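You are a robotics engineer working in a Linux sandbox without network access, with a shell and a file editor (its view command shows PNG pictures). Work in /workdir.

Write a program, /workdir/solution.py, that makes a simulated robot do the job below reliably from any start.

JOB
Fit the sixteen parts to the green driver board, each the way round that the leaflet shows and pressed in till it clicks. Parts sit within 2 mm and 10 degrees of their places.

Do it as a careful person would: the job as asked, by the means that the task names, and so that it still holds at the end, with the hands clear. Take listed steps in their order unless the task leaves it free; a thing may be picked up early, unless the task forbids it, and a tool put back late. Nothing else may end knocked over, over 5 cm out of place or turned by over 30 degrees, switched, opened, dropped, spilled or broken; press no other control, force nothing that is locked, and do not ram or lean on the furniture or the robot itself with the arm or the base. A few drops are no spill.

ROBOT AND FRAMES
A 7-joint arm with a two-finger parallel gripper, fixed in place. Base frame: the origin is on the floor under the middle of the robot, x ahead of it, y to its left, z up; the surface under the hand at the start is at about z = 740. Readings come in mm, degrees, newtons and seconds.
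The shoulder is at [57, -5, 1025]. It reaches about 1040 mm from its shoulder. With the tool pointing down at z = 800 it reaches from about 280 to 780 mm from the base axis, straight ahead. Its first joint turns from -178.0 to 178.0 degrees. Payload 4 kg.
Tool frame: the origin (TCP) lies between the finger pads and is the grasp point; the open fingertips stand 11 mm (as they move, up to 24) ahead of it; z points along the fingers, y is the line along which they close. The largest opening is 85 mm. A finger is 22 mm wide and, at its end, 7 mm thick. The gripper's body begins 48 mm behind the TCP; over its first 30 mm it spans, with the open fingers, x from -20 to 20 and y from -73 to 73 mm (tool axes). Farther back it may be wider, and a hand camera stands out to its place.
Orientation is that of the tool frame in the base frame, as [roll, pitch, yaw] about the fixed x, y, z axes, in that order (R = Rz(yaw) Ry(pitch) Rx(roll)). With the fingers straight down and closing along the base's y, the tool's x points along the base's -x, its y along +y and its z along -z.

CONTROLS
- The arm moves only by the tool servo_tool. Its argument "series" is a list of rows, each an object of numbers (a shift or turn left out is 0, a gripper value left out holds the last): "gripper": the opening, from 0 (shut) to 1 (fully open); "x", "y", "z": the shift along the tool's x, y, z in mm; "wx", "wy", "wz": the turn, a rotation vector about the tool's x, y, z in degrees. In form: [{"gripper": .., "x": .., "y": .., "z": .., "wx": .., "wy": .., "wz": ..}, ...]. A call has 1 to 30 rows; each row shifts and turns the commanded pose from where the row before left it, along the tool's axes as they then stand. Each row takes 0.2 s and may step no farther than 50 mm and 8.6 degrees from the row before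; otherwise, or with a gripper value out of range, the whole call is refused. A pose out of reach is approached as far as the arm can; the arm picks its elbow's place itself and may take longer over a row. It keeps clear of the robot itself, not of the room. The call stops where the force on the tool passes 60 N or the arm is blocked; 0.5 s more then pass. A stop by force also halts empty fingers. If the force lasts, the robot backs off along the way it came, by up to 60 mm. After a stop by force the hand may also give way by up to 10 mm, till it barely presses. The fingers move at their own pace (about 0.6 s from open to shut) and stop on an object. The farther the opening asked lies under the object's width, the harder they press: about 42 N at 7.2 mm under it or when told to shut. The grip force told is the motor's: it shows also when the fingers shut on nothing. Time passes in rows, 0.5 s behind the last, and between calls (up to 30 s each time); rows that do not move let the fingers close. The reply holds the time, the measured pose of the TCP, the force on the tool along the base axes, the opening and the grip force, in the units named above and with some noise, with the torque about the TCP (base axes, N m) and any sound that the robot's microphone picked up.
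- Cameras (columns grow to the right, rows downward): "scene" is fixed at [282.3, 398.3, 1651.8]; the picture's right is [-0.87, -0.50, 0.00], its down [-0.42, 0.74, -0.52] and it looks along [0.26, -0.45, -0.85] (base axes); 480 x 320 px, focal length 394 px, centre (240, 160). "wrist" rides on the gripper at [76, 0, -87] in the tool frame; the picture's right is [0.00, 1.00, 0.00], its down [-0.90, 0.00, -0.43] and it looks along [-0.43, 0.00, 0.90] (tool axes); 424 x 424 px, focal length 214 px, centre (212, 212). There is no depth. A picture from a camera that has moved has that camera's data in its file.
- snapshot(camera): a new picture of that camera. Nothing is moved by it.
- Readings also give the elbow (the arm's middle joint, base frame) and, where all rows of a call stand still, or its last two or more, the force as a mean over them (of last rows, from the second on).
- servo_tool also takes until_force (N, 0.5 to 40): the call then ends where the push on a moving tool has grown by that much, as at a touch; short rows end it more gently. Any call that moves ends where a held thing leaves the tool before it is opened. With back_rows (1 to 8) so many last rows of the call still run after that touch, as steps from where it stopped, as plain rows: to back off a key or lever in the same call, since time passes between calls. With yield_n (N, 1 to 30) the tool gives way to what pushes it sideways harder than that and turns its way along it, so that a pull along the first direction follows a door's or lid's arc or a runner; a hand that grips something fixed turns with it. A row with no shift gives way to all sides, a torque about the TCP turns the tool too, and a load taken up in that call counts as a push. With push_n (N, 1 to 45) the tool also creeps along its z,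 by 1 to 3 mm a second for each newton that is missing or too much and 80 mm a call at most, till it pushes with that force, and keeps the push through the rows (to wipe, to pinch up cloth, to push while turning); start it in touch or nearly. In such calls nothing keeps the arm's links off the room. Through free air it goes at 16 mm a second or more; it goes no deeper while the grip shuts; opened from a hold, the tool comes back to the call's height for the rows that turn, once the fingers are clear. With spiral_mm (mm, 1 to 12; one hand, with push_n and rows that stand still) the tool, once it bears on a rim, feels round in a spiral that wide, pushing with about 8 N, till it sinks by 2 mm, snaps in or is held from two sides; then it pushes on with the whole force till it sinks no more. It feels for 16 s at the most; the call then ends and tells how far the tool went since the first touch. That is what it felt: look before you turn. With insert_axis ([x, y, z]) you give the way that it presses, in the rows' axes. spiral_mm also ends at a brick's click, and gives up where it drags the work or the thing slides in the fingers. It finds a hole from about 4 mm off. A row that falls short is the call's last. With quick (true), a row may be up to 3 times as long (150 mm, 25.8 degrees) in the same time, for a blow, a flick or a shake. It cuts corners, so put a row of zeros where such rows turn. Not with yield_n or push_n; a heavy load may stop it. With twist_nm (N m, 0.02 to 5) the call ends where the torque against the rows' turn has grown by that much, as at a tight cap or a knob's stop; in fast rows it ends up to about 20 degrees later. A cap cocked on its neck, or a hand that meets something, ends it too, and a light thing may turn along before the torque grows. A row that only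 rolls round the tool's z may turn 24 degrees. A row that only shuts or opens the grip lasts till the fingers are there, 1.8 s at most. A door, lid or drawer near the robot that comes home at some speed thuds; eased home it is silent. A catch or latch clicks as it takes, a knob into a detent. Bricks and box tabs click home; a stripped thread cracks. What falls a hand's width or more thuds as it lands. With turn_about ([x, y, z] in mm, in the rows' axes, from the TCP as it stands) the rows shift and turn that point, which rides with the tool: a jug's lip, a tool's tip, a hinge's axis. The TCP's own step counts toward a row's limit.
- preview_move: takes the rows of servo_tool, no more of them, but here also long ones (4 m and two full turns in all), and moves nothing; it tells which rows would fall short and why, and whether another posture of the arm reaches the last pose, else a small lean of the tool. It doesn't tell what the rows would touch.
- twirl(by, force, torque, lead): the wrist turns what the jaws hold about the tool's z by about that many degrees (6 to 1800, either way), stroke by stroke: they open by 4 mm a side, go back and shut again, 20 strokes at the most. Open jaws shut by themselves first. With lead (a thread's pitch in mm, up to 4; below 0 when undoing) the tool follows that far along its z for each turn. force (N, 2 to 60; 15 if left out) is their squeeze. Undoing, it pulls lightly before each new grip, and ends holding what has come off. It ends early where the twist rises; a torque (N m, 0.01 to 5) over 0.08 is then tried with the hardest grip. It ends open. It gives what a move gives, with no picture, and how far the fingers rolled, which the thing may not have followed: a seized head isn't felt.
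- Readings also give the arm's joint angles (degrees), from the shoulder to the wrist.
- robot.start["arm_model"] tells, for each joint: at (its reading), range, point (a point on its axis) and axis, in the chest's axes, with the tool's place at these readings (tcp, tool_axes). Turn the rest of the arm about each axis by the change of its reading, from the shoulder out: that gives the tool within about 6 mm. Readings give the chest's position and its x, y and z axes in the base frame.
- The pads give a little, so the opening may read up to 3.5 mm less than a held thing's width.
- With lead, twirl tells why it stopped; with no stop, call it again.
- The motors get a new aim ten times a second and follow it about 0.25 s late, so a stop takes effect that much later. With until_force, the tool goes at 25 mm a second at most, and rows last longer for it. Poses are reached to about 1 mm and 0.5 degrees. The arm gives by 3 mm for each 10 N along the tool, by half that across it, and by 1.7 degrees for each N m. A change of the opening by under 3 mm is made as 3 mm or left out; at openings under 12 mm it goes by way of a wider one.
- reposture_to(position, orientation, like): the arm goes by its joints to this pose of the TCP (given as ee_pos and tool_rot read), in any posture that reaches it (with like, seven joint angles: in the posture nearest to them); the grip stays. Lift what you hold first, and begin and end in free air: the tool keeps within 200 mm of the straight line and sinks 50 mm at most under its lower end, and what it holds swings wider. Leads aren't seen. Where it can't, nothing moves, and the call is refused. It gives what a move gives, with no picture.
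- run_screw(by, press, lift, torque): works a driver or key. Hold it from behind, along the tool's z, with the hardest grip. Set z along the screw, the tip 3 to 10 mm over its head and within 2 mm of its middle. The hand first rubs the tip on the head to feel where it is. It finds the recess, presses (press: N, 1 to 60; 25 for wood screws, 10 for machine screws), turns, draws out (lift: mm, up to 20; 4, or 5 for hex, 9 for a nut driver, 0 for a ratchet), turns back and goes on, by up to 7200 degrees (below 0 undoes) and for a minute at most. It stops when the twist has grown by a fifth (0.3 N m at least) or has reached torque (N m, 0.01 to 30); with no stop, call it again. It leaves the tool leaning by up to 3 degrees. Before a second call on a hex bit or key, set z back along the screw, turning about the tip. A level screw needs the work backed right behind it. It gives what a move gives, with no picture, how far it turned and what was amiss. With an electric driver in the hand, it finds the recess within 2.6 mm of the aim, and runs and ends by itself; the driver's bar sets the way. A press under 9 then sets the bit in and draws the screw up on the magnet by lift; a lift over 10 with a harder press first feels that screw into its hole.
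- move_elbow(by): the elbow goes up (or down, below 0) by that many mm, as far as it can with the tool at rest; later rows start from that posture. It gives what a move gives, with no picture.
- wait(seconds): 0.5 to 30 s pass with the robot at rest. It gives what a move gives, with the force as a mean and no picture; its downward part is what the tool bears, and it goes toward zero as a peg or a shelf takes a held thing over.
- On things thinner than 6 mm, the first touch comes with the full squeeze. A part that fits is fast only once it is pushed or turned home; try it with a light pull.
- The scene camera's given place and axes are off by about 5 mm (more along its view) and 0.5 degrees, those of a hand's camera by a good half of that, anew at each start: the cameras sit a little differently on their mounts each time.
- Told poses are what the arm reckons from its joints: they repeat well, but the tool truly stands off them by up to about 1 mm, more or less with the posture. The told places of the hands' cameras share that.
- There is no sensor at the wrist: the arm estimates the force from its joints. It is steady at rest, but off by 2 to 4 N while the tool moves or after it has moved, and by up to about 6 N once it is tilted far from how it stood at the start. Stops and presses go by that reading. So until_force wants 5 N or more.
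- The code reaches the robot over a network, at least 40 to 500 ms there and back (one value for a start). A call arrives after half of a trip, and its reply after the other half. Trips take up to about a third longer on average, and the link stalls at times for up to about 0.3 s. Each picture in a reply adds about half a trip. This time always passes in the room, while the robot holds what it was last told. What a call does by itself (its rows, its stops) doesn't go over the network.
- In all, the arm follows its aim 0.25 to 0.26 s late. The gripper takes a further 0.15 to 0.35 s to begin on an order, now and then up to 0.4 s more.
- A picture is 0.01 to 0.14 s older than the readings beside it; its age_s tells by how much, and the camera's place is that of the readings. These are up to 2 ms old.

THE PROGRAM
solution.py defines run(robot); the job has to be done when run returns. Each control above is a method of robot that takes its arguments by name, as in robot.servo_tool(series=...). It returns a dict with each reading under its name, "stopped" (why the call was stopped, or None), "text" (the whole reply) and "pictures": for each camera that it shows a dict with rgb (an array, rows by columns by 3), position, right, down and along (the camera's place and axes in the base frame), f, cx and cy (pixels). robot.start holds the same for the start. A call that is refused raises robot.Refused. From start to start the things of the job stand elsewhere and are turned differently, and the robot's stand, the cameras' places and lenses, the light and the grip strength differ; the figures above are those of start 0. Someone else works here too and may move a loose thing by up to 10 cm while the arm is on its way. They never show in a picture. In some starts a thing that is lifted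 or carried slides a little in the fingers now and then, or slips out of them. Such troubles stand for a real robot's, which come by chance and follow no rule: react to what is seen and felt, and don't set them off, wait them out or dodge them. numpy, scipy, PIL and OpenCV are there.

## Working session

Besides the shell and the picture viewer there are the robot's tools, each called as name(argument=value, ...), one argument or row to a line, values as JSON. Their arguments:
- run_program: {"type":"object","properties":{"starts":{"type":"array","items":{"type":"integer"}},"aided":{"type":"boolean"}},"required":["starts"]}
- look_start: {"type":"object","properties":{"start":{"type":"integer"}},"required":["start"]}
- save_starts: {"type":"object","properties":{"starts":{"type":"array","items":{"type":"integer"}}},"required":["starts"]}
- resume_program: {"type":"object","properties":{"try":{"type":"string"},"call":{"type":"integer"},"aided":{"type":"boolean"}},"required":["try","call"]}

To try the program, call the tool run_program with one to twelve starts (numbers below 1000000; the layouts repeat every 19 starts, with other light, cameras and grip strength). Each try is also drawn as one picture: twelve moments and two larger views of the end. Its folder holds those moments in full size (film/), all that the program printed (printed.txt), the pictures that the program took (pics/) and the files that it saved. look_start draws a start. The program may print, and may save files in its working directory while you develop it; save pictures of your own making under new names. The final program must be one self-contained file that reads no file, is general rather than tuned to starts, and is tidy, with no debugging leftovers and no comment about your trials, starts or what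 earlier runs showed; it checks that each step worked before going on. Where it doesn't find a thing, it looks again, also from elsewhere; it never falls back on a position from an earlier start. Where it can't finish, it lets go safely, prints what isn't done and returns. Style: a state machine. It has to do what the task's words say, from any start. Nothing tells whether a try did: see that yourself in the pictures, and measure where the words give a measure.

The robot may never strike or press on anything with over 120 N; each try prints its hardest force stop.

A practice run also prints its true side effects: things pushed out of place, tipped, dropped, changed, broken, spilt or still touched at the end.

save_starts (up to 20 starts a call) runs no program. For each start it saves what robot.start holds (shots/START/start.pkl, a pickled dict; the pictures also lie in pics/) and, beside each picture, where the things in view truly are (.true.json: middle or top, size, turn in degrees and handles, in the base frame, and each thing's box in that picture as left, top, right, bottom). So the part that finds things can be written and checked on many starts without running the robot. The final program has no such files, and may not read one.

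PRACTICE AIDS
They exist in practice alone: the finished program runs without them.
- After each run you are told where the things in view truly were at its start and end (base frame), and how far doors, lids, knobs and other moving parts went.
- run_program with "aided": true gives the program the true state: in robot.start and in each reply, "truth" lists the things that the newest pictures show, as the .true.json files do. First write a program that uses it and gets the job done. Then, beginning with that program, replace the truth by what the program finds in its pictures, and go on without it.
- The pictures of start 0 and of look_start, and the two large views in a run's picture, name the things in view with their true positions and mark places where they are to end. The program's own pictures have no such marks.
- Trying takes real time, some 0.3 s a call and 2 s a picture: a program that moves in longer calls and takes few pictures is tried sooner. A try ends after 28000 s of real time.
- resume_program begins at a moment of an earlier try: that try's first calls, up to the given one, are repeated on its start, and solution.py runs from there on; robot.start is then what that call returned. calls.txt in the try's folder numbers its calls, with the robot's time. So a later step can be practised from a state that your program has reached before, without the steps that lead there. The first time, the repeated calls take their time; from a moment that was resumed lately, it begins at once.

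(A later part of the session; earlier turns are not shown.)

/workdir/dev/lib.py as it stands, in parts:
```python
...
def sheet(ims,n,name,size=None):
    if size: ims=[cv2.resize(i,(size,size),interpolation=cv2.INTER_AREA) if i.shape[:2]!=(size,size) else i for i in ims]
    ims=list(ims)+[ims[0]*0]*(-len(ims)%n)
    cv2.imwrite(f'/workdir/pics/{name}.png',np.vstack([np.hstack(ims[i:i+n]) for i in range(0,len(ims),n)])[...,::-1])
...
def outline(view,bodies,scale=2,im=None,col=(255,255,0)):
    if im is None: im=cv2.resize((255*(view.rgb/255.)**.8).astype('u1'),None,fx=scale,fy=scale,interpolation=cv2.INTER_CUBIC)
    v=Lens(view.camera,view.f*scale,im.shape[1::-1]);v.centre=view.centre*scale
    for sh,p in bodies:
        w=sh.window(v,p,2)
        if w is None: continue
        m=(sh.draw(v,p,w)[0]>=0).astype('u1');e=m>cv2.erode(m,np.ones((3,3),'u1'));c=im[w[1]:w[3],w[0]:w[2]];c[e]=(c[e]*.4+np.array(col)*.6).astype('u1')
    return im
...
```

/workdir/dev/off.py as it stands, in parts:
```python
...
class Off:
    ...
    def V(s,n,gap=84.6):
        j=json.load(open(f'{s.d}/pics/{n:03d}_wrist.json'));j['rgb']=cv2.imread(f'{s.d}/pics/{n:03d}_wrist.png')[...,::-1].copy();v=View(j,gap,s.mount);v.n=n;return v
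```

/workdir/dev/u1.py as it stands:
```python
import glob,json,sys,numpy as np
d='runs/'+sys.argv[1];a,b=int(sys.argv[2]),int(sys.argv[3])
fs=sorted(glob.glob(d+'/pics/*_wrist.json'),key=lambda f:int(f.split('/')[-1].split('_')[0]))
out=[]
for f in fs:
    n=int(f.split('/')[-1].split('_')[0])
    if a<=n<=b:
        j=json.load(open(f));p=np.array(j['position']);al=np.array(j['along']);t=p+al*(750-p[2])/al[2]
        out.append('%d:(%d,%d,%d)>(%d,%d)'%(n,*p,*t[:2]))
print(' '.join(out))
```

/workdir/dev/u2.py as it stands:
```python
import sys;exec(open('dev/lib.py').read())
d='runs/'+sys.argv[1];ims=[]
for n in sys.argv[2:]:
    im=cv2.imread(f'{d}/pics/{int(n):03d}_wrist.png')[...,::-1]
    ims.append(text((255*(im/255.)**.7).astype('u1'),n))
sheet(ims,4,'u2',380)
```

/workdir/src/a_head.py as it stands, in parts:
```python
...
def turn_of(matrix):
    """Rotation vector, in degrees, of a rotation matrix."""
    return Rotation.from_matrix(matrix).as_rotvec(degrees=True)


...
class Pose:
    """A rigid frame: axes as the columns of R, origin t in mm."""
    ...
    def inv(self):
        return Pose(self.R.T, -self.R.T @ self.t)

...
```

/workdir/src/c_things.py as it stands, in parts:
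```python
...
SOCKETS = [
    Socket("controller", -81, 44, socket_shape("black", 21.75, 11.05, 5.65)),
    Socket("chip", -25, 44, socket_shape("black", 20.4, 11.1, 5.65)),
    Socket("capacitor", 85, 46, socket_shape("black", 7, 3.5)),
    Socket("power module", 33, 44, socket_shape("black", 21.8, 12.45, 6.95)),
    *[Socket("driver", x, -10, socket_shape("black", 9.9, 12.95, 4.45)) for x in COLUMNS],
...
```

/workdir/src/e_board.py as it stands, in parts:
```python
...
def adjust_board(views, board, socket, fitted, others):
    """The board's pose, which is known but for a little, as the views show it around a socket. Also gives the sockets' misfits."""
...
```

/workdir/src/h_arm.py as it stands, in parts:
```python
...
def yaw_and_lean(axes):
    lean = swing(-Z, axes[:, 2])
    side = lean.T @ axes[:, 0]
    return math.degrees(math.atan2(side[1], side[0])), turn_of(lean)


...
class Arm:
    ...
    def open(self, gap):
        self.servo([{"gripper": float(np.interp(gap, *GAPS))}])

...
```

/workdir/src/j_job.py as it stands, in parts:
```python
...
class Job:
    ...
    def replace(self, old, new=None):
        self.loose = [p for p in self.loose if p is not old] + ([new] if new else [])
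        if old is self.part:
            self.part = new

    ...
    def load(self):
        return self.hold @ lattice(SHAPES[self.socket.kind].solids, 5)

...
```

View /workdir/pics/u2.png

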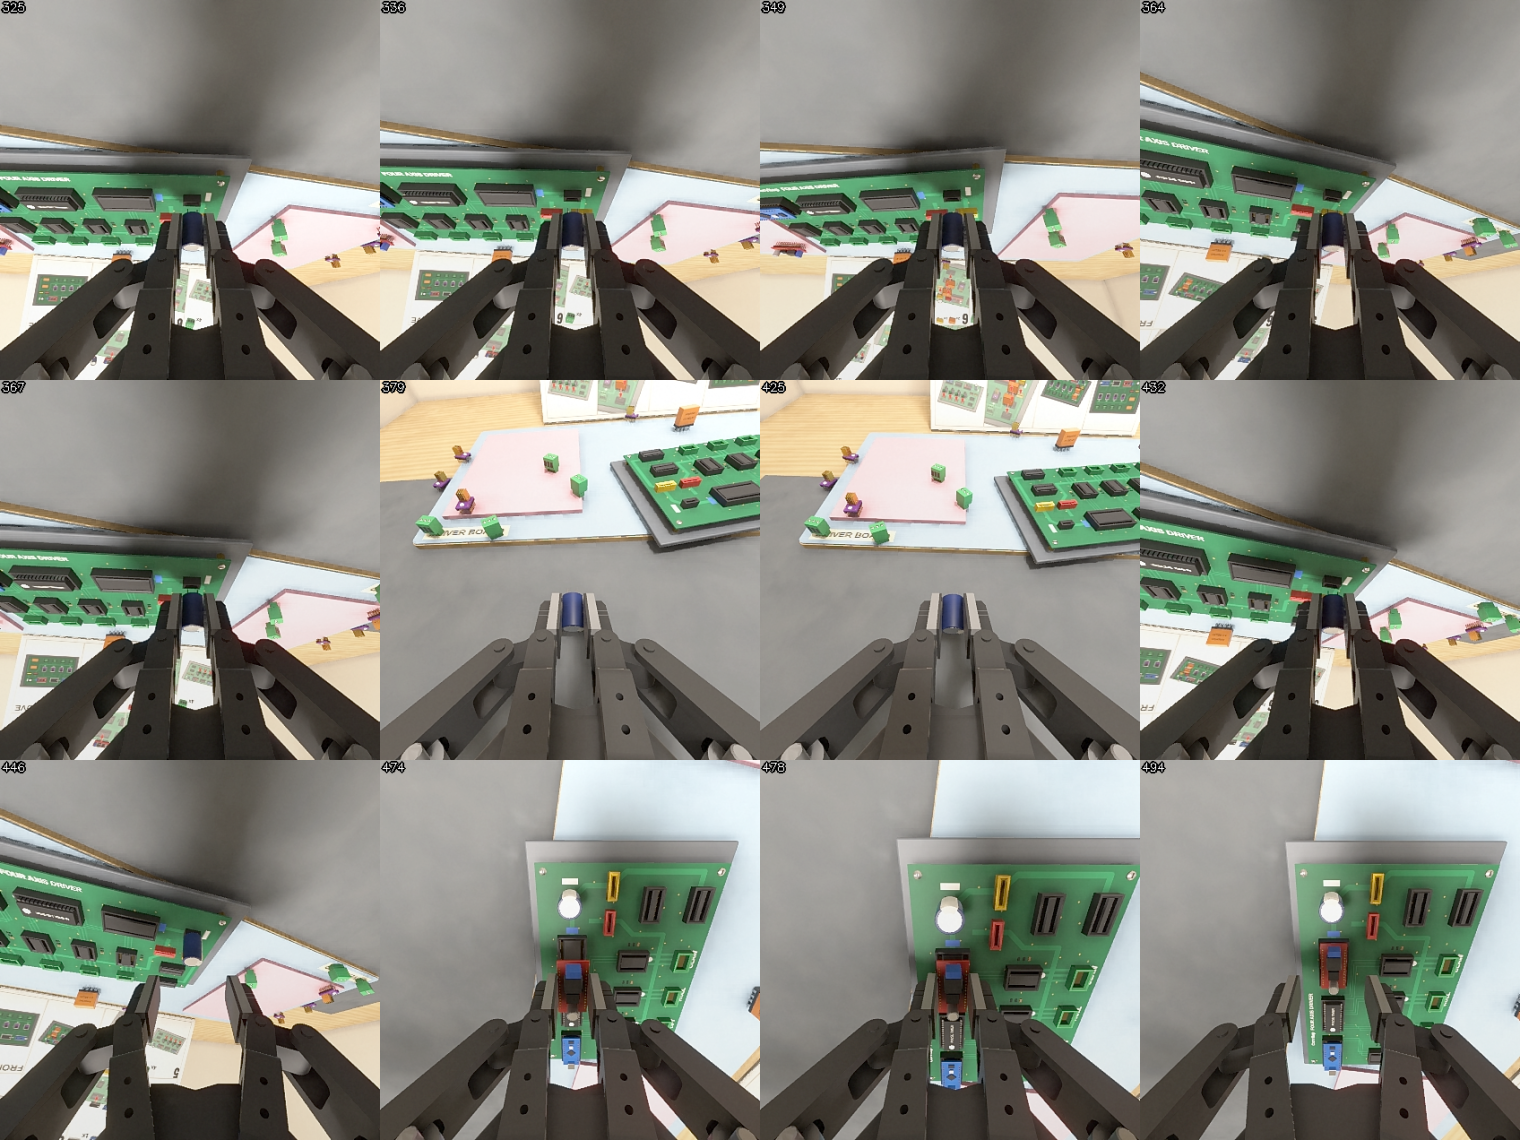

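```bash
cd /workdir; awk '$2>=1250 && $2<=1800 {printf "%s:%s:%s ",$1,$2,substr($4,1,3)}' runs/037_start115/calls.txt | sed 's/[0-9]*:[0-9.]*:pre //g'; echo; python3 dev/u1.py 037_start115 830 1130
```

```text
731:1251.2:ser 732:1251.3:sna 734:1254.9:ser 735:1255.0:sna 737:1259.0:ser 738:1259.1:sna 740:1266.2:ser 741:1266.3:sna 742:1266.5:sna 743:1267.6:ser 744:1269.2:ser 745:1271.1:ser 746:1272.1:ser 747:1273.5:ser 748:1274.6:ser 749:1276.0:ser 750:1276.1:sna 751:1276.3:sna 753:1282.6:ser 754:1282.7:sna 755:1285.2:ser 756:1285.4:sna 757:1286.8:ser 758:1288.0:ser 759:1289.3:ser 760:1290.5:ser 761:1291.5:ser 762:1294.0:ser 763:1297.0:ser 764:1299.9:ser 765:1302.7:ser 766:1305.5:ser 767:1307.5:ser 768:1308.9:ser 769:1310.3:ser 770:1311.5:ser 771:1312.8:ser 772:1312.9:sna 773:1315.2:ser 774:1317.0:ser 775:1319.4:ser 776:1322.8:ser 777:1325.1:ser 778:1326.5:ser 779:1327.9:ser 780:1329.4:ser 781:1329.5:sna 783:1332.3:ser 784:1332.4:sna 786:1339.3:ser 787:1340.7:ser 788:1340.8:sna 790:1349.1:ser 791:1354.5:ser 792:1354.7:sna 794:1362.7:ser 795:1362.9:sna 796:1363.1:sna 797:1364.2:ser 798:1365.6:ser 799:1367.4:ser 800:1368.7:ser 801:1369.7:ser 802:1370.9:ser 803:1372.0:ser 804:1373.4:ser 805:1373.7:sna 807:1377.2:ser 808:1377.3:sna 809:1377.5:sna 810:1380.0:ser 811:1380.2:sna 812:1380.4:sna 813:1381.9:ser 814:1383.1:ser 815:1384.4:ser 816:1385.6:ser 817:1386.6:ser 818:1389.0:ser 819:1394.1:ser 820:1396.9:ser 821:1399.5:ser 822:1401.2:ser 823:1402.6:ser 824:1404.0:ser 825:1405.3:ser 826:1406.7:ser 827:1406.8:sna 828:1407.0:sna 830:1410.3:ser 831:1410.4:sna 833:1417.4:ser 834:1420.3:ser 835:1420.4:sna 837:1428.5:ser 838:1433.9:ser 839:1434.1:sna 840:1434.3:sna 842:1441.0:ser 843:1441.2:sna 844:1441.3:sna 845:1442.5:ser 846:1443.9:ser 847:1445.8:ser 848:1447.2:ser 849:1448.2:ser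 850:1449.4:ser 851:1450.4:ser 852:1451.9:ser 853:1452.0:sna 855:1457.3:ser 856:1457.5:sna 857:1460.0:ser 858:1460.1:sna 859:1461.5:ser 860:1463.9:ser 861:1468.9:ser 862:1471.8:ser 863:1474.6:ser 864:1477.2:ser 865:1478.9:ser 866:1480.3:ser 867:1481.8:ser 868:1483.0:ser 869:1484.2:ser 870:1484.4:sna 872:1489.0:ser 873:1489.2:sna 875:1496.2:ser 876:1500.8:ser 877:1500.9:sna 879:1506.7:ser 880:1506.8:sna 881:1507.0:sna 883:1514.7:ser 884:1514.8:sna 885:1515.9:ser 886:1517.4:ser 887:1519.2:ser 888:1520.4:ser 889:1521.7:ser 890:1522.9:ser 891:1524.1:ser 892:1525.5:ser 893:1525.6:sna 894:1525.8:sna 896:1529.8:ser 897:1529.9:sna 898:1532.5:ser 899:1532.7:sna 900:1534.3:ser 901:1535.5:ser 902:1536.7:ser 903:1537.8:ser 904:1540.2:ser 905:1545.2:ser 906:1548.2:ser 907:1550.8:ser 908:1552.5:ser 909:1553.9:ser 910:1555.3:ser 911:1556.6:ser 912:1557.8:ser 913:1557.9:sna 915:1562.8:ser 916:1562.9:sna 917:1563.1:sna 919:1565.6:ser 920:1565.8:sna 921:1565.9:sna 926:1573.0:ser 927:1573.2:sna 929:1579.2:ser 930:1579.3:sna 931:1579.5:sna 932:1580.6:ser 933:1582.0:ser 934:1583.9:ser 935:1585.1:ser 936:1586.4:ser 937:1587.4:ser 938:1588.8:ser 939:1589.0:sna 941:1594.9:ser 942:1595.0:sna 943:1595.2:sna 944:1597.8:ser 945:1597.9:sna 946:1598.1:sna 947:1599.7:ser 948:1600.9:ser 949:1601.9:ser 950:1604.3:ser 951:1609.4:ser 952:1612.2:ser 953:1614.9:ser 954:1616.7:ser 955:1618.1:ser 956:1619.5:ser 957:1620.7:ser 958:1622.0:ser 959:1622.1:sna 960:1622.3:sna 962:1627.2:ser 963:1627.3:sna 965:1630.6:ser 966:1630.7:sna 968:1638.7:ser 969:1644.2:ser 970:1644.3:sna 972:1649.4:ser 973:1649.5:sna 975:1654.2:ser 976:1654.3:sna 978:1658.3:ser 979:1658.4:sna 981:1664.7:ser 982:1664.8:sna 983:1665.8:ser 984:1667.5:ser 985:1669.9:ser 986:1670.9:ser 987:1672.0:ser 988:1673.2:ser 989:1674.4:ser 990:1675.8:ser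 991:1676.0:sna 993:1681.3:ser 994:1681.5:sna 995:1682.8:ser 996:1685.8:ser 997:1687.0:ser 998:1688.5:ser 999:1689.9:ser 1001:1691.9:ser 1002:1692.0:sna 1004:1698.9:ser 1005:1699.7:ser 1006:1699.8:sna 1008:1708.4:ser 1009:1708.5:sna 1010:1708.7:sna 1015:1711.3:ser 1016:1712.8:ser 1017:1719.5:rep 1019:1721.5:ser 1020:1721.6:sna 1021:1721.8:sna 1023:1730.0:ser 1024:1732.7:ser 1025:1732.8:sna 1026:1733.1:sna 1028:1741.4:ser 1029:1746.0:ser 1030:1746.1:sna 1033:1756.1:ser 1034:1756.2:sna 1035:1757.3:ser 1036:1758.9:ser 1037:1762.1:ser 1038:1763.1:ser 1039:1764.4:ser 1040:1770.0:ser 1041:1771.0:ser 1042:1772.4:ser 1043:1772.6:sna 1045:1777.0:ser 1046:1777.1:sna 1047:1778.5:ser 1048:1781.5:ser 1049:1782.8:ser 1050:1784.2:ser 1051:1785.7:ser 1053:1787.9:ser 1054:1788.0:sna 1056:1793.5:ser 1057:1793.6:sna 
838:(663,191,937)>(575,176) 841:(580,329,891)>(514,318) 845:(490,325,838)>(642,461) 850:(542,259,845)>(706,406) 853:(629,375,892)>(578,335) 854:(629,375,892)>(578,335) 863:(629,375,906)>(574,331) 866:(644,142,919)>(657,63) 867:(644,142,920)>(657,63) 869:(643,142,895)>(656,75) 870:(643,142,895)>(656,75) 885:(640,142,913)>(657,68) 886:(640,142,913)>(657,68) 889:(627,350,892)>(639,283) 893:(587,289,839)>(772,367) 898:(535,381,859)>(679,434) 899:(535,381,859)>(679,434) 902:(664,427,894)>(631,371) 903:(664,427,894)>(631,371) 912:(666,428,906)>(628,366) 915:(664,33,920)>(649,112) 917:(663,33,895)>(650,100) 929:(662,32,911)>(648,109) 932:(514,380,864)>(598,510) 936:(431,401,831)>(576,536) 940:(509,494,893)>(568,460) 941:(509,494,893)>(568,460) 944:(546,351,887)>(519,410) 953:(546,350,899)>(515,416) 954:(546,350,899)>(515,416) 957:(656,72,921)>(641,154) 959:(657,72,895)>(644,141) 973:(656,72,913)>(641,150) 976:(524,446,859)>(605,576) 977:(524,446,859)>(605,577) 980:(454,485,855)>(573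,577) 981:(454,485,855)>(573,577) 987:(549,557,892)>(483,547) 990:(501,416,887)>(517,479) 991:(501,416,887)>(517,479) 1000:(500,416,899)>(519,485) 1003:(620,262,920)>(636,181) 1004:(620,262,920)>(636,181) 1006:(621,261,895)>(634,193) 1007:(621,261,895)>(634,193) 1020:(620,261,913)>(635,183) 1021:(620,261,913)>(635,183) 1024:(627,-149,892)>(640,-217) 1027:(542,-179,827)>(719,-238) 1031:(568,-96,828)>(751,-152) 1034:(679,-208,892)>(690,-140) 1037:(692,-120,892)>(632,-87) 1040:(584,-220,892)>(556,-158) 1043:(573,-184,904)>(659,-179) 1053:(576,-181,916)>(668,-177) 1056:(663,-132,822)>(557,-104) 1064:(599,-112,850)>(459,-77) 1068:(475,-90,847)>(677,-174) 1071:(490,-47,839)>(678,-124) 1072:(490,-47,839)>(678,-124) 1082:(546,-173,893)>(601,-131) 1083:(546,-173,893)>(601,-131) 1087:(570,-30,892)>(607,-87) 1088:(570,-30,892)>(608,-87) 1092:(464,-126,834)>(652,-191) 1096:(544,-75,914)>(535,-131) 1106:(544,-76,921)>(534,-134) 1109:(612,-184,803)>(611,-34) 1117:(612,-137,837)>(611,109) 1120:(533,-50,843)>(737,-27) 1124:(638,-8,892)>(690,-50) 1125:(638,-8,892)>(690,-50) 1129:(540,-5,833)>(741,-20)
```

```bash
cd /workdir; cat > dev/u10.py <<'EOF'
import glob,json,sys,numpy as np
d='runs/'+sys.argv[1];a,b=float(sys.argv[2]),float(sys.argv[3])
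fs=sorted(glob.glob(d+'/pics/*_wrist.json'),key=lambda f:int(f.split('/')[-1].split('_')[0]))[1:]
C=[l.split() for l in open(d+'/calls.txt')];out=[];k=0;moves=0
for i,c in enumerate(C):
    if c[3]=='snapshot':
        f=fs[k];k+=1
        if a<=float(c[1])<=b and not(i+1<len(C) and C[i+1][3]=='snapshot'):
            j=json.load(open(f));p=np.array(j['position']);R=np.c_[j['right'],j['down'],j['along']]
            T=R@np.array([[0,1,0],[-.9026,0,-.4305],[-.4305,0,.9026]]);t=p-T@(76,0,-87)
            out.append('%s[%d moves] p%d@%ds(%d,%d,%d)'%('\n' if moves>6 else '',moves,int(f.split('/')[-1].split('_')[0]),float(c[1]),*t))
        if not(i+1<len(C) and C[i+1][3]=='snapshot'): moves=0
    elif c[3]!='preview_move': moves+=1
print(' '.join(out).replace('[1 moves] ',''))
EOF
python3 dev/u10.py 037_start115 1620 2700
```

```text
[12 moves] p1021@1622s(634,186,827) p1024@1627s(641,-224,806) p1027@1630s(650,-217,813) [2 moves] p1031@1644s(677,-131,814) p1034@1649s(692,-132,805) p1037@1654s(626,-83,805) p1040@1658s(552,-151,805) p1043@1664s(607,-160,796) 
[8 moves] p1053@1676s(610,-157,808) p1056@1681s(557,-104,787) [6 moves] p1064@1692s(493,-84,812) [2 moves] p1068@1699s(576,-142,829) p1072@1708s(592,-98,822) [4 moves] p1083@1721s(606,-126,806) [2 moves] p1088@1733s(612,-93,805) [2 moves] p1092@1746s(570,-169,819) p1096@1756s(544,-82,799) 
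[8 moves] p1106@1772s(544,-83,806) p1109@1777s(611,-69,795) [6 moves] p1117@1788s(612,-22,829) p1120@1793s(645,-27,824) [2 moves] p1125@1805s(697,-55,804) [2 moves] p1129@1818s(655,-12,819) p1132@1825s(669,-16,805) p1135@1830s(660,-71,828) p1138@1840s(611,-33,805) 
[7 moves] p1147@1855s(611,-34,809) p1151@1862s(553,249,833) p1154@1864s(552,251,809) 
[13 moves] p1169@1891s(552,250,796) [3 moves] p1174@1897s(412,351,791) [6 moves] p1182@1908s(421,303,810) p1186@1913s(469,325,825) p1189@1917s(487,389,806) p1192@1921s(357,404,823) p1195@1927s(424,410,805) p1198@1932s(453,350,824) p1201@1940s(411,334,777) 
[10 moves] p1215@1953s(415,335,779) [6 moves] p1223@1964s(352,322,806) p1226@1970s(406,389,826) p1229@1972s(380,408,820) p1232@1979s(406,412,805) p1235@1984s(444,327,830) [2 moves] p1240@1994s(466,395,805) 
[8 moves] p1252@2014s(432,284,805) [2 moves] p1256@2024s(489,300,822) p1259@2029s(438,394,822) [4 moves] p1269@2041s(476,406,805) p1273@2046s(372,409,805) [2 moves] p1278@2056s(369,423,822) p1281@2063s(419,353,778) 
[10 moves] p1297@2077s(406,344,779) [6 moves] p1306@2089s(461,366,829) p1310@2094s(517,355,805) p1314@2100s(478,303,820) p1317@2105s(482,364,806) p1320@2109s(389,415,817) p1324@2114s(455,405,805) [2 moves] p1329@2125s(396,343,776) 
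[9 moves] p1340@2137s(395,342,794) p1343@2143s(393,355,779) [6 moves] p1351@2157s(420,402,831) [2 moves] p1356@2168s(377,453,805) p1359@2173s(372,417,819) p1362@2177s(451,406,805) p1365@2182s(474,316,819) p1368@2189s(430,418,805) p1372@2195s(400,348,778) 
[10 moves] p1384@2209s(402,349,779) [6 moves] p1392@2221s(441,393,822) [4 moves] p1402@2232s(493,410,805) p1405@2236s(438,367,824) [2 moves] p1410@2246s(461,397,805) p1414@2252s(415,391,822) [2 moves] p1418@2262s(415,424,805) 
[8 moves] p1431@2284s(420,273,804) [2 moves] p1435@2295s(477,296,820) p1439@2301s(421,376,821) p1444@2307s(449,398,805) p1447@2312s(347,375,805) p1451@2316s(406,257,804) p1454@2321s(407,334,778) 
[9 moves] p1465@2334s(411,340,779) [6 moves] p1473@2344s(352,366,805) [2 moves] p1477@2354s(407,409,815) p1480@2359s(444,362,827) [4 moves] p1491@2372s(480,375,806) p1495@2377s(469,287,805) [2 moves] p1499@2386s(484,311,818) [2 moves] p1505@2400s(410,340,778) 
[9 moves] p1517@2413s(410,341,779) [6 moves] p1525@2426s(452,383,822) [2 moves] p1529@2438s(487,387,812) [2 moves] p1534@2448s(478,380,806) p1537@2452s(484,319,816) p1540@2459s(450,407,805) p1543@2464s(405,410,815) [2 moves] p1547@2476s(410,341,778) 
[9 moves] p1558@2488s(410,340,779) [6 moves] p1566@2502s(481,-133,805) p1569@2508s(587,-145,824) p1572@2513s(637,-155,804) p1575@2518s(577,-156,785) 
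[7 moves] p1584@2529s(577,-157,801) p1588@2536s(577,213,831) [2 moves] p1592@2541s(397,375,785) [6 moves] p1600@2553s(509,162,834) p1603@2555s(551,68,825) p1607@2561s(562,248,860) p1610@2565s(639,235,825) p1614@2569s(459,326,805) p1618@2574s(402,411,825) p1621@2577s(451,346,820) p1624@2585s(376,371,790) 
[8 moves] p1633@2595s(376,371,801) p1636@2599s(561,205,836) p1639@2602s(557,206,814) [2 moves] p1642@2604s(557,206,814) [2 moves] p1645@2607s(558,206,814) [2 moves] p1648@2610s(558,205,814) 
[17 moves] p1667@2641s(547,203,824) p1669@2643s(558,206,813) p1671@2645s(557,206,814) p1674@2646s(558,206,814) [2 moves] p1678@2649s(559,206,813) 
[17 moves] p1697@2680s(548,203,824) p1699@2682s(554,206,814) [2 moves] p1702@2685s(555,206,813) [2 moves] p1705@2688s(555,206,813) [2 moves] p1709@2690s(556,206,813)
```

```bash
cd /workdir; python3 dev/u2.py 037_start115 1053 1056 1106 1109 1138 1147 1151 1154 1169 1174 1182 1201; sed -n 1,330p src/h_arm.py
```

```text
# --------------------------------------------------------------------------- the arm's reach and the room it needs

UPPER_ARM, FOREARM, HAND = 421.0, 314.4, 309.5
SHOULDER = np.array([60.0, 0.0, 1025.0])
LIMITS = np.array([175, 126, 175, 145, 175, 117, 175.0])


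def signed_angle(a, b, axis):
    return np.degrees(np.arctan2((np.cross(a, b) * axis).sum(-1), (a * b).sum(-1)))


def postures(axes, origins):
    """For tool poses: the joint angles, with the elbow up and the wrist bent either way, and how awkward they are."""
    hand = axes[:, :, 2]
    line = origins - HAND * hand - SHOULDER
    span = np.linalg.norm(line, axis=1, keepdims=True)
    line = line / span
    up = (Z - line * line[:, 2:]) / np.sqrt(1.0001 - line[:, 2:] ** 2)
    along = np.clip((UPPER_ARM ** 2 - FOREARM ** 2 + span ** 2) / (2 * span), -UPPER_ARM + 0.1, UPPER_ARM - 0.1)
    upper = line * along + up * np.sqrt(UPPER_ARM ** 2 - along ** 2)
    upper, fore, span = upper / UPPER_ARM, (line * span - upper) / FOREARM, span[:, 0]
    wrist_axis = np.cross(fore, hand)

    def bend(a, b):
        return np.degrees(np.arccos(np.clip((a * b).sum(1), -1, 1)))

    joints = np.c_[np.degrees(np.arctan2(line[:, 1], line[:, 0])), bend(upper, Z), 0 * span, bend(upper, fore),
                   signed_angle(np.cross(upper, fore), wrist_axis, -fore), bend(fore, hand),
                   signed_angle(wrist_axis, -axes[:, :, 1], -hand)]
    flipped = joints * (1, 1, 1, 1, 1, -1, 1) - np.sign(joints) * (0, 0, 0, 0, 180, 0, 180)
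    joints = np.stack([joints, flipped])
    room = LIMITS - np.abs(joints)
    bent = np.minimum(np.abs(joints[..., 5:6]) / 25, 1)
    room[..., 4::2] = room[..., 4::2] * bent + 25 * (1 - bent)
    cost = ((np.maximum(22 - room, 0) / 12) ** 2).sum(2) + (bent[..., 0] * joints[..., 4] / 110) ** 4
    cost += 2 * (1 - bent[..., 0]) + (np.maximum(span - 685, 0) / 25) ** 2
    return joints, np.where((room.min(2) > 5) & (span > 300) & (span < 722), cost, np.inf)


def awkwardness(axes, origins):
    return postures(axes, origins)[1].min(0)


def strain_along(axes, origins, start):
    """How awkward the joints get as they follow these poses from the start angles."""
    (joints, costs), total = postures(axes, origins), 0
    for step in range(1, len(axes)):
        jumps = np.abs(joints[:, step] - start)[:, 4:].sum(1)
        start = joints[jumps.argmin(), step]
        total += min(costs[jumps.argmin(), step], 25) / (len(axes) - 1) + 12 * (jumps.min() > 220)
    return total


def pointing_down(yaw, lean=(0, 0, 0)):
    """Tool axes: the fingers down and the camera on the side of yaw, then turned by the level rotation vector lean."""
    return turn(lean) @ turn(yaw * Z) @ np.diag([1.0, -1.0, -1.0])


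def yaw_and_lean(axes):
    lean = swing(-Z, axes[:, 2])
    side = lean.T @ axes[:, 0]
    return math.degrees(math.atan2(side[1], side[0])), turn_of(lean)


def leaning(angle, bearing):
    """The lean that points the fingers towards this bearing."""
    return angle * (turn(bearing * Z) @ -Y)


def bearing_of(point):
    return math.degrees(math.atan2(point[1], point[0] - SHOULDER[0]))


def lattice(solids, step):
    """Points on the surfaces of boxes."""
    points = []
    for solid in solids:
        grid = mesh(np.linspace(a, b, 1 + math.ceil((b - a) / step)) for a, b in zip(solid.lo, solid.hi))
        grid = grid[((grid == solid.lo) | (grid == solid.hi)).any(1)]
        if solid.form == "round":
            grid[:, :2] *= (np.abs(grid[:, :2]).max(1) / np.maximum(np.linalg.norm(grid[:, :2], axis=1), 1))[:, None]
        points.append(grid)
    return np.vstack(points).astype("f4")


@functools.cache
def hand_points(gap, slack, sparse=False):
    """Points on the fingers, as they open from this gap by slack on each side, and on the rest of the hand."""
    inner, outer, tip = gap / 2, gap / 2 + slack, pad_tip(gap)
    fingers = pair(lambda s: [Solid("grey", 11, (s * inner, s * (outer + 7)), (tip - 27, tip)),
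                              Solid("black", 7.5, (s * (outer + 7), s * (outer + 14.5)), (tip - 27, tip - 7))])
    rest = [*pair(lambda s: [Solid("black", 11, (s * inner, s * (outer + 17)), (-18, tip - 27))]),
            Solid("black", 20, min(outer + 34, 73), (-48, -18)), Solid("black", 20, 73, (-95, -48)),
            Solid("black", (-55, -20), 18, (-122, -85)), Solid("black", (20, 98), 22, (-117, -85)),
            Solid("black", (30, 81), 45, (-168, -145))]
    wrist = [Solid("black", 38, 38, (-145, -90), "round"), Solid("white", 47, 47, (-355, -145), "round")]
    if sparse:
        return lattice(fingers, 999), np.vstack([lattice(rest, 999), *(solid.tips()[::3] for solid in wrist)]).astype("f4")
    return lattice(fingers, 3.2), np.vstack([lattice(rest, 9.5), lattice(wrist, 19)])


class Obstacles:
    """The relief, widened a little for the fingers and more for the rest of the hand."""

    def __init__(self, relief):
        self.exact, self.fine, self.coarse = relief, relief.widened(1), relief.widened(5)

    @staticmethod
    def room(relief, points, axes, origins):
        """For each pose, how far these points stay above the relief."""
        axes, origins, step = axes.astype("f4"), origins.astype("f4"), 1 + 150000 // len(points)
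        batches = (points @ axes[i:i + step].transpose(0, 2, 1) + origins[i:i + step, None] for i in range(0, len(axes), step))
        return np.concatenate([np.zeros(0), *map(relief.clearance, batches)])


def routes(start, joints, goal, points, obstacles, margin):
    """Lists of tool poses that lead from start to goal with the points a margin above the obstacles, the easiest first."""
    (yaw, lean), (last_yaw, last_lean) = yaw_and_lean(start.R), yaw_and_lean(goal.R)
    ends = np.array([[bearing_of(p.t), math.hypot(*(p.t - SHOULDER)[:2]), p.t[2]] for p in (start, goal)])
    shortest, options = (last_yaw - yaw + 180) % 360 - 180, []
    spins, tilt = (shortest, shortest - math.copysign(360, shortest)), last_lean - lean
    for spin, (inward, upright) in itertools.product(spins, ((0, 0), (60, 1), (150, 1), (-80, 1))):
        count = 1 + int(max(abs(spin) / 7, np.linalg.norm(tilt) / 7, np.linalg.norm(goal.t - start.t) / 25, 8 * (inward != 0)))
        share = np.linspace(0, 1, count + 1)
        bulge = np.sin(math.pi * share)
        axes = np.array([pointing_down(yaw + s * spin, (lean + s * tilt) * (1 - upright * b)) for s, b in zip(share, bulge)])
        bearing, radius, z = (ends[0] + share[:, None] * (ends[1] - ends[0]) - np.outer(bulge, inward * Y)).T
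        origins = np.c_[SHOULDER[0] + radius * np.cos(np.radians(bearing)), radius * np.sin(np.radians(bearing)), z]
        options.append((count / 10 + abs(inward) / 30 + upright + strain_along(axes, origins, joints), axes, origins))
    for _, axes, origins in sorted(options, key=lambda option: option[0]):
        lift = np.maximum(margin - obstacles.room(obstacles.coarse, points, axes, origins), 0)
        needed = ndimage.maximum_filter1d(np.where(lift > 0, origins[:, 2] + lift, 0), 3)
        origins[:, 2] = np.maximum(origins[:, 2], np.minimum(np.maximum.accumulate(needed), np.maximum.accumulate(needed[::-1])[::-1]))
        if lift.max() < 250:
            yield [Pose(R, t) for R, t in zip(axes, origins)] + [goal]


# --------------------------------------------------------------------------- moving the arm

GAPS = ((0, 5.9, 10.1, 16.8, 26.1, 37.8, 50.7, 67.9, 84.6), (0, 0.06, 0.12, 0.2, 0.3, 0.45, 0.6, 0.8, 1))
OPEN = GAPS[0][-1]
TOUCH = 6.0


class Arm:
    """The robot's controls, with the commanded pose (aim) and the latest readings."""

    def __init__(self, robot):
        self.robot, self.reply = robot, robot.start
        self.aim, self.mount = self.measured(), Pose()
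        self.clicked, self.pops = False, []

    @property
    def gap(self):
        return self.reply["finger_gap"]

    @property
    def is_empty(self):
        return self.gap < 2.5

    def measured(self):
        return Pose(Rotation.from_euler("xyz", self.reply["tool_rot"], degrees=True).as_matrix(), self.reply["ee_pos"])

    def listen(self, reply):
        """Notes whether the part at hand has clicked in and stayed so, and where any other part has popped out."""
        for sound in re.findall("snap|pop", str(reply.get("heard"))):
            if sound == "pop" and not self.clicked:
                self.pops.append(self.aim @ (0, 0, pad_tip(self.gap)))
            self.clicked = sound == "snap"
        return reply

    def note(self, reply):
        """Takes in a move's readings and tells whether it ran to its end. If a part has left the tool, it lets the fingers shut."""
        self.reply = self.listen(reply)
        if "left the tool" in str(reply["stopped"]):
            self.reply = self.listen(self.robot.wait(seconds=1))
        return not reply["stopped"]

    def servo(self, rows, **options):
        return self.note(self.robot.servo_tool(series=rows, **options))

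    def rows(self, poses, step, angle=8):
        """Rows of at most step mm that lead through the poses, in tenths as the robot takes them, and the aim after each."""
        rows, aims = [], [self.aim]
        for pose in poses:
            count = math.ceil(max(np.linalg.norm(pose.t - aims[-1].t) / step, aims[-1].angle_to(pose) / angle) - 0.02)
            for left in range(count, 0, -1):
                rest = aims[-1].inv() @ pose
                row = np.round(np.r_[rest.t, turn_of(rest.R)] / left, 1)
                rows.append(dict(zip(("x", "y", "z", "wx", "wy", "wz"), row.tolist())))
                aims.append(aims[-1] @ Pose(turn(row[3:]), row[:3]))
        return rows, aims

    def can_follow(self, poses):
        """Whether the robot's preview says that it reaches all of these poses."""
        stride = 1 + len(poses) // 28
        rows = self.rows(poses[::-stride][::-1], 500, 90)[0]
        with contextlib.suppress(self.robot.Refused):
            return not rows or "short" not in self.robot.preview_move(series=rows)["text"]
        return False

    def follow(self, poses, step=40, rest=1, gap=None, **options):
        """Moves through the poses and rests for some rows. Tells whether the last one was reached."""
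        rows, aims = self.rows(poses, step)
        rows, aims = rows + [{"x": 0.0} for _ in range(rest)], aims[1:] + aims[-1:] * rest
        if gap is not None and rows:
            rows[0]["gripper"] = float(np.interp(gap, *GAPS))
        for first in range(0, len(rows), 30):
            if not self.servo(rows[first:first + 30], **options):
                self.aim = self.measured()
                return False
            self.aim = aims[first:first + 30][-1]
        if rest > 1 and np.linalg.norm(self.measured().t - self.aim.t) > 2 or self.measured().angle_to(self.aim) > 4:
            self.servo([{"x": 0.0}] * 3)
        error = self.aim.inv() @ self.measured()
        if np.linalg.norm(error.t) > (5 if rest > 1 else 12) or error.angle_to(Pose()) > 4:
            self.aim = self.measured()
            return False
        if rest > 1 and not options:
            self.aim = self.aim @ Pose(turn(turn_of(error.R) / 3), error.t / 3)
        return True

    def shift(self, shift, step=15, **options):
        return self.follow([self.aim.shifted(shift)], step, **options)

    def travel(self, goal, obstacles, load=None, gap=None, margin=14):
        """Goes to a pose over the obstacles, with the points of a held part (in the tool frame) as load."""
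        points = np.vstack([*hand_points(round(max(self.gap, gap or 0) / 4) * 4, 2), *([] if load is None else [load])]).astype("f4")
        for last in (False, True):
            ways = routes(self.aim, self.reply["joint angles"], goal, points, obstacles, margin)
            poses = next(filter(self.can_follow, itertools.islice(ways, 4)), None)
            risen = poses and (poses[0].t[2] < self.aim.t[2] + 6 or self.follow(poses[:1], 25, rest=0))
            if risen and self.follow(poses, rest=2, gap=gap):
                return True
            if last or load is not None and self.is_empty:
                return False
            self.reposture(goal, points, obstacles)

    def reposture(self, goal, points, obstacles):
        """Rises well clear of everything and takes, by the joints, the usual posture above the goal."""
        stops = []
        for pose in (self.aim, goal):
            inward = SHOULDER[:2] + unit((pose.t - SHOULDER)[:2]) * np.clip(np.linalg.norm((pose.t - SHOULDER)[:2]), 420, 560)
            stops.append(Pose(pose.R, (*inward, max(pose.t[2], BOARD_TOP + 110 - (points @ pose.R[2]).min()))))
        self.shift(np.clip(25 - obstacles.coarse.clearance(self.aim @ points), 0, 70) * Z)
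        self.follow(stops[:1])
        yaw, lean = yaw_and_lean(goal.R)
        for rank, axes in itertools.product((0, 1, None), (goal.R, pointing_down(yaw, lean / 2), pointing_down(bearing_of(goal.t)))):
            joints, awkward = (values[:, 0] for values in postures(axes[None], stops[1].t[None]))
            if np.isfinite(np.sort(awkward)[rank or 0]):
                like = {} if rank is None else {"like": joints[np.argsort(awkward)[rank]].tolist()}
                with contextlib.suppress(self.robot.Refused):
                    angles = Rotation.from_matrix(axes).as_euler("xyz", degrees=True)
                    self.note(self.robot.reposture_to(position=stops[1].t.tolist(), orientation=angles.tolist(), **like))
                    self.aim = self.measured()
                    return

    def reach(self, goal, step=4, **options):
        """Moves gently to a pose, until it touches something."""
        return self.follow([goal], step, until_force=TOUCH, **options)

    def trim(self, goal, point):
        """Brings a point of the tool frame level with its place at the goal. The arm moves in steps of a mm, so tilts do the rest."""
        for _ in range(4):
            tool = self.measured()
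            error, lever = (goal @ point - tool @ point) * (1, 1, 0), tool.R[2] @ point
            if np.linalg.norm(error) < 0.16:
                break
            if np.linalg.norm((goal.t - tool.t)[:2]) > 0.75:
                self.reach(Pose(goal.R, self.aim.t + (goal.t - tool.t) * (0.8, 0.8, 0)), rest=2)
            elif abs(lever) > 12:
                self.reach(Pose(turn(np.degrees(np.cross(Z, error) / lever)) @ self.aim.R, self.aim.t), rest=2)

    def withdraw(self, shift):
        """Moves away from something that the tool has pressed on, and takes the pose that it gets to as its aim."""
        self.shift(shift * 0.4, 4, rest=0)
        self.shift(shift * 0.6, rest=2)
        self.aim = self.measured()

    def open(self, gap):
        self.servo([{"gripper": float(np.interp(gap, *GAPS))}])

    def grip(self, width):
        """Shuts the fingers by steps until they touch, so that a part settles between them before it is squeezed."""
        for gap in np.arange(width - 1.5, 2, -3.2):
            self.open(gap)
            if self.reply["grasp_force"] > 4:
                break
        self.open(0)

    def give(self):
        """How far the tool gives way outwards for each newton that it pushes down with."""
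        outward = (self.aim.t - SHOULDER) * (1, 1, 0)
        return 0.0003 * outward - 0.045 * unit(outward)

    def push(self, direction, force, rest, path=()):
        """Presses along a direction with this force, while it moves through the poses of a path and then rests for some rows."""
        rows = self.rows(path, 1.25, 1.25)[0] + [{"x": 0.0}] * rest
        self.servo(rows[:30], push_n=force, insert_axis=(self.aim.R.T @ direction).tolist())
        self.aim = self.measured()

    def look(self):
        """A wrist picture, taken when the arm has come to rest."""
        before = self.measured()
        for _ in range(3):
            view = View(self.listen(self.robot.snapshot(camera="wrist"))["pictures"]["wrist"], self.gap, self.mount)
            if np.linalg.norm(view.tool.t - before.t) < 0.7 and view.tool.angle_to(before) < 0.5:
                break
            before = view.tool
        return view
```

View /workdir/pics/u2.png

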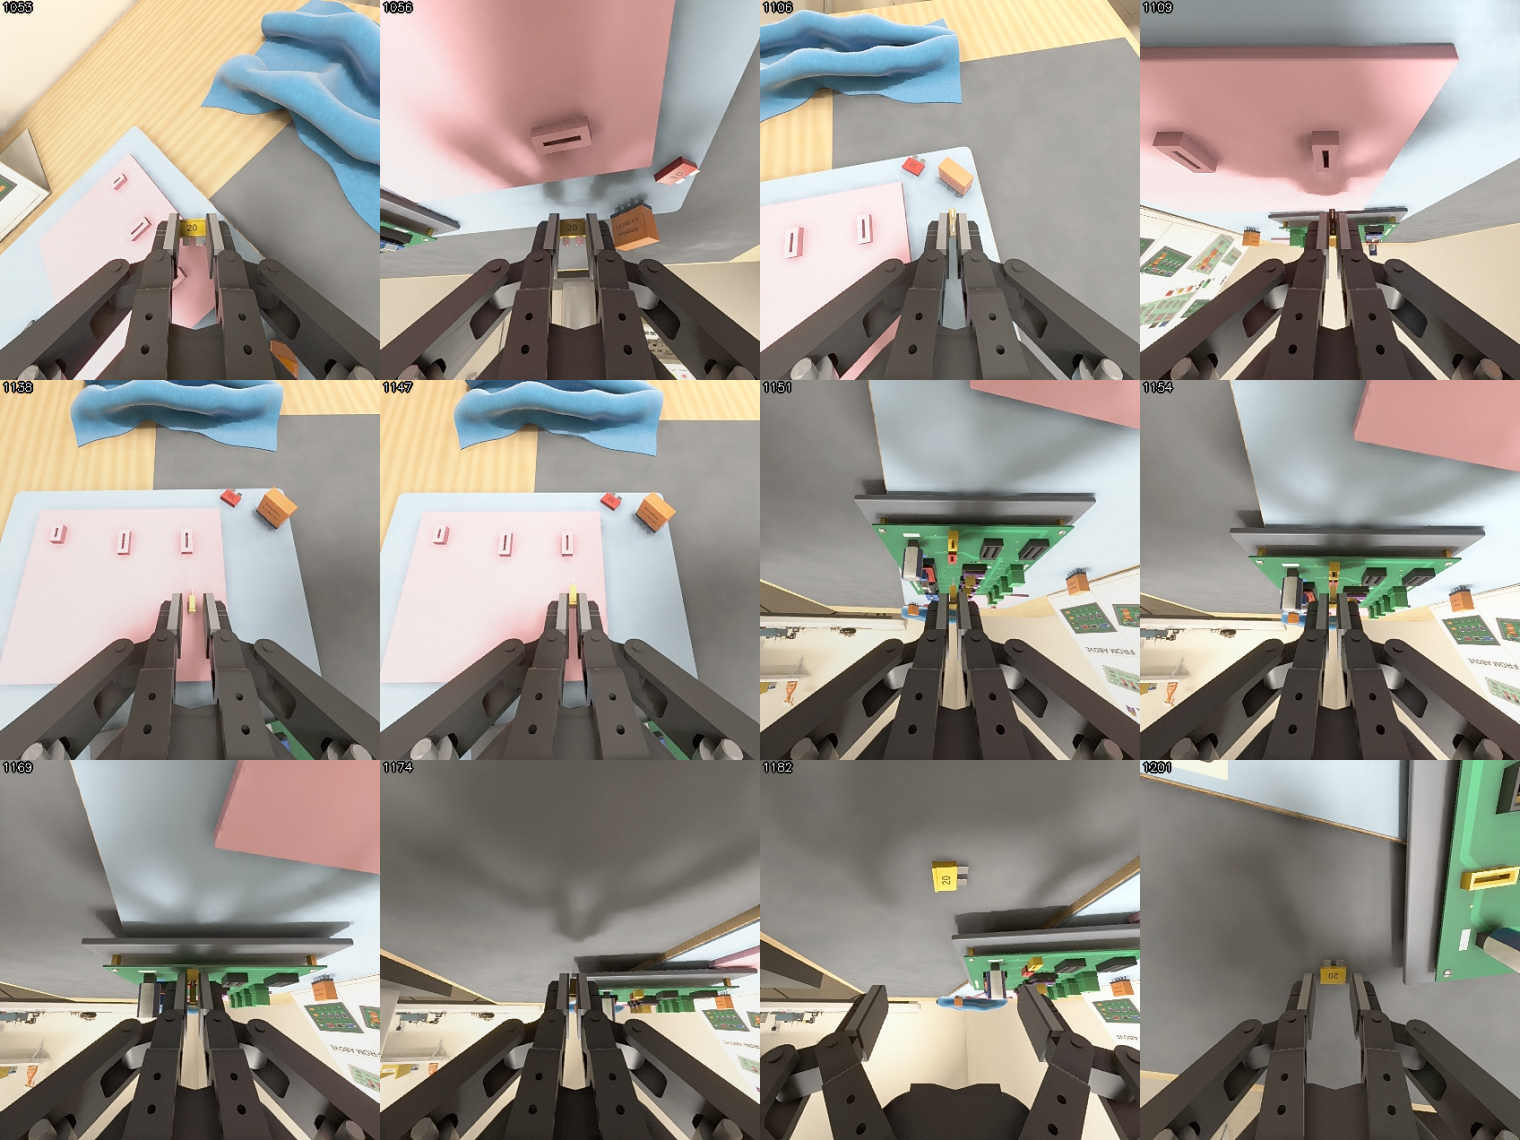

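```bash
cd /workdir; awk '$2>=1854 && $2<=1912 {printf "%s:%s:%s(%.1f) ",$1,$2,substr($4,1,3),$2-p} {p=$2}' runs/037_start115/calls.txt; echo; ls runs/037_start115/pics | awk -F_ '$1>=1145 && $1<=1184' | tr '\n' ' '; ls runs/037_start115/film; cat > dev/w2.py <<'EOF'
exec(open('dev/off.py').read())
o=Off('037_start115');job=o.job
fit={s:Pose(np.eye(3),s.home.t) for s in SOCKETS[:12]}
print('board0',job.board.t,turn_of(job.board.R))
b=job.board
for n,gap in ((1151,3.5),(1154,3.5),(1169,3.5),(1174,3.5)):
    v=o.V(n,gap);l,m=adjust_board([v],job.board,SOCKETS[12],fit,[])
    print(n,v.tool.t,yaw_and_lean(v.tool.R),(job.board.inv()@v.tool).t,'local',l@SOCKETS[12].mouth.t-job.board@SOCKETS[12].mouth.t,np.round(m,2))
ims=[]
for n in (1151,1154,1169,1174):
    v=o.V(n,3.5);im=outline(v,[(s.shape,b@s.mouth) for s in SOCKETS],5);ims.append(im[950:1450,810:1310])
sheet(ims,4,'w2',400)
EOF
python3 dev/w2.py; cat src/e_board.py | sed -n 95,191p
```

```text
1081:1854.1:ser(1.1) 1082:1855.5:ser(1.4) 1083:1855.6:sna(0.1) 1084:1855.9:pre(0.3) 1085:1861.9:ser(6.0) 1086:1862.0:sna(0.1) 1087:1862.2:sna(0.2) 1088:1864.5:ser(2.3) 1089:1864.6:sna(0.1) 1090:1864.8:sna(0.2) 1091:1866.3:ser(1.5) 1092:1867.5:ser(1.2) 1093:1868.7:ser(1.2) 1094:1869.8:ser(1.1) 1095:1872.2:ser(2.4) 1096:1876.5:ser(4.3) 1097:1879.3:ser(2.8) 1098:1882.2:ser(2.9) 1099:1885.0:ser(2.8) 1100:1887.8:ser(2.8) 1101:1888.8:ser(1.0) 1102:1890.1:ser(1.3) 1103:1891.3:ser(1.2) 1104:1891.4:sna(0.1) 1105:1891.6:sna(0.2) 1106:1893.0:ser(1.4) 1107:1893.1:pre(0.1) 1108:1895.6:ser(2.5) 1109:1896.8:ser(1.2) 1110:1897.1:sna(0.3) 1111:1898.6:ser(1.5) 1112:1901.8:ser(3.2) 1113:1903.0:ser(1.2) 1114:1904.5:ser(1.5) 1115:1905.9:ser(1.4) 1116:1906.2:pre(0.3) 1117:1908.1:ser(1.9) 1118:1908.2:sna(0.1) 1119:1908.5:pre(0.3) 
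1147_wrist.json 1147_wrist.png 1150_wrist.json 1150_wrist.png 1151_wrist.json 1151_wrist.png 1153_wrist.json 1153_wrist.png 1154_wrist.json 1154_wrist.png 1168_wrist.json 1168_wrist.png 1169_wrist.json 1169_wrist.png 1174_wrist.json 1174_wrist.png 1182_wrist.json 1182_wrist.png 00_0s.png
01_96s.png
02_269s.png
03_517s.png
04_982s.png
05_1355s.png
06_2055s.png
07_2805s.png
08_3458s.png
09_4037s.png
10_4964s.png
11_5609s.png
board0 [586.57 145.55 772.32] [ -0.11   0.01 100.55]
1151 [553.02 249.7  833.81] (100.89862278098471, array([-43.41,  -8.07,   0.  ])) [108.45  13.84  61.66] local [ 0.26 -0.23 -0.06] [0.4  0.91 0.13 0.18 0.28 0.23 0.11 0.27 0.32]
1154 [552.19 251.52 809.54] (100.87220181861406, array([-43.86,  -8.14,   0.  ])) [110.42  14.35  37.39] local [ 0.62 -0.24 -0.18] [0.37 0.81 0.21 0.2  0.67 0.18 0.21 0.22 0.3 ]
1169 [552.11 250.69 796.68] (100.58092757037225, array([-43.66,  -8.22,   0.  ])) [109.64  14.59  24.53] local [-0.23 -2.87  0.21] [0.28 0.24 0.56 0.59 0.95 0.72 0.87]
1174 [412.74 351.27 791.39] (100.53968065356197, array([-43.8 ,  -8.35,   0.  ])) [234.06 133.19  19.54] local [ 0.06 -0.12 -0.39] [0.42 0.44 0.63 0.78]
    fitted maps a socket to the pose of its part on the board, and others are the shapes and poses of things in the way.
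    """
    mount, misfits = views[0].mount, [1.0]
    for soft in softs:
        prior = np.diag([0.05] * 3 + [300.0] * 3 + ([0.05] * 3 + [1e4] * 3) * calibrate)
        bodies = [(SHAPES[s.kind], board @ pose) for s, pose in fitted.items()] + list(others)
        matrix, vector, misfits, rows, offsets = prior.copy(), np.zeros(len(prior)), [1.0], [], []
        for view in views:
            sockets = sorted(sockets_in_view(view, board), key=lambda s: s in fitted)
            for socket in sockets[:10] if soft else sockets:
                pose = board @ socket.mouth
                chain = lever(board.t, pose.t)
                if calibrate:
                    chain = np.hstack([chain, -lever(view.camera.t, pose.t) @ np.kron(np.eye(2), view.told.R)])
                if soft is None:
                    if match := outline_equations(view, board, socket, fitted, others):
                        rows.append(match[0] @ chain)
                        offsets.append(match[1])
                elif patch := patch_of(view, socket.shape, pose, bodies, soft, stiffness=2 + 4 * soft ** 2):
                    a, b = patch.equations()
                    matrix += chain.T @ a @ chain
                    vector += chain.T @ b
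                    misfits.append(patch.misfit)
            if calibrate and soft and view in views[:5]:
                pads = patch_of(view, pad_shape(view.gap), view.tool, [(link_shape(view.gap), view.tool)], soft,
                                stiffness=2 + 4 * soft ** 2, fingers=False)
                chain = np.hstack([np.zeros((6, 6)), -lever(view.camera.t, view.tool.t) @ np.kron(np.eye(2), view.told.R)])
                a, b = pads.equations()
                matrix += chain.T @ a @ chain
                vector += chain.T @ b
        step = np.linalg.solve(matrix, vector)
        for scale in (8, 4, 2, 1.5, 1.5) if rows else ():
            weights = 1 / (1 + ((offsets - np.array(rows) @ step) ** 2).sum(1) / scale ** 2)
            step = np.linalg.solve(prior + np.einsum("n,nij,nik->jk", weights, rows, rows),
                                   np.einsum("n,nij,ni->j", weights, rows, offsets))
        board = board.nudged(step[:6])
        if calibrate:
            mount = mount.nudged(step[6:])
            for view in views:
                view.remount(mount)
    return board, mount, float(np.median(misfits))


def adjust_board(views, board, socket, fitted, others):
    """The board's pose, which is known but for a little, as the views show it around a socket. Also gives the sockets' misfits."""
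    known, mouth = board, board @ socket.mouth
    prior = information(mouth, known.t, (1.2, 1.2, 0.4), (0.2, 0.2, 0.5))
    for soft in (2.2, 1.5, 1, 0.7, 0.7):
        bodies = [(SHAPES[s.kind], board @ pose) for s, pose in fitted.items()] + list(others)
        terms, misfits = [], []
        for view in views:
            shown = sockets_in_view(view, board)
            for near in sorted(shown, key=lambda s: np.linalg.norm(s.mouth.t - socket.mouth.t) + 60 * (s in fitted))[:9]:
                pose = board @ near.mouth
                if patch := patch_of(view, near.shape, pose, bodies, soft, stiffness=2 + 4 * soft ** 2):
                    (a, b), chain = patch.equations(wary=True), lever(board.t, pose.t)
                    terms.append((chain.T @ a @ chain, chain.T @ b, 0.3 if near in fitted else 1))
                    misfits.append(patch.misfit)
        weights = np.array([trust for _, _, trust in terms])
        for _ in range(3):
            step = np.linalg.solve(prior + sum(w * a for w, (a, _, _) in zip(weights, terms)),
                                   prior @ twist_to(board, known) + sum(w * b for w, (_, b, _) in zip(weights, terms)))
            weights = [trust / (1 + (b - a @ step) @ np.linalg.solve(a + 1e-3 * prior, b - a @ step) / 6) for a, b, trust in terms]
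        board = board.nudged(step)
    return board, misfits


def looks_empty(views, board, socket, fitted):
    """Whether the bare socket explains the views much better than its part does."""
    others, mouth = [(SHAPES[s.kind], board @ pose) for s, pose in fitted.items() if s is not socket], board @ socket.mouth
    ratios = []
    for view in views:
        bare = patch_of(view, socket.shape, mouth, others, 0.9, stiffness=5)
        part = patch_of(view, SHAPES[socket.kind], board @ fitted[socket], others + [(socket.shape, mouth)], 0.9, stiffness=5)
        if bare and part and bare.shown > 0.7 * bare.cover.sum() and part.shown > 0.5 * part.cover.sum():
            ratios.append(bare.misfit / part.misfit)
    return bool(ratios) and np.median(ratios) < 0.42


def slid(board, seen, point):
    """The board's pose, moved only in its own plane to agree with a seen pose at this point."""
    change = Pose(t=-point) @ board.inv() @ seen @ Pose(t=point)
    return board @ Pose(turn(turn_of(change.R) * Z / 2), point + change.t * (1, 1, 0)) @ Pose(t=-point)


def pressed(board, point, force, relief):
    """The pose into which the board tips, where it juts out over the tray, while a force bears on this point of it."""
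    bottom, points = BOARD_SHAPE.lo[2], board @ BOARD_UNDERSIDE
    floor = relief.under(points) + relief.clearance(points) - (BOARD_UNDERSIDE[:, 2] - bottom)
    load = board @ (point * force / (force + BOARD_WEIGHT))
    plane = optimize.linprog([*load[:2], 1], -np.c_[points[:, :2], np.ones(len(points))], -floor, bounds=(None, None)).x
    normal, foot = unit(np.array([*-plane[:2], 1])), board @ (0, 0, bottom)
    if angle_between(normal, board.R[:, 2]) < 1.5:
        return board
    return Pose(swing(board.R[:, 2], normal) @ board.R, (*foot[:2], plane @ (*foot[:2], 1))) @ Pose(t=(0, 0, -bottom))
```

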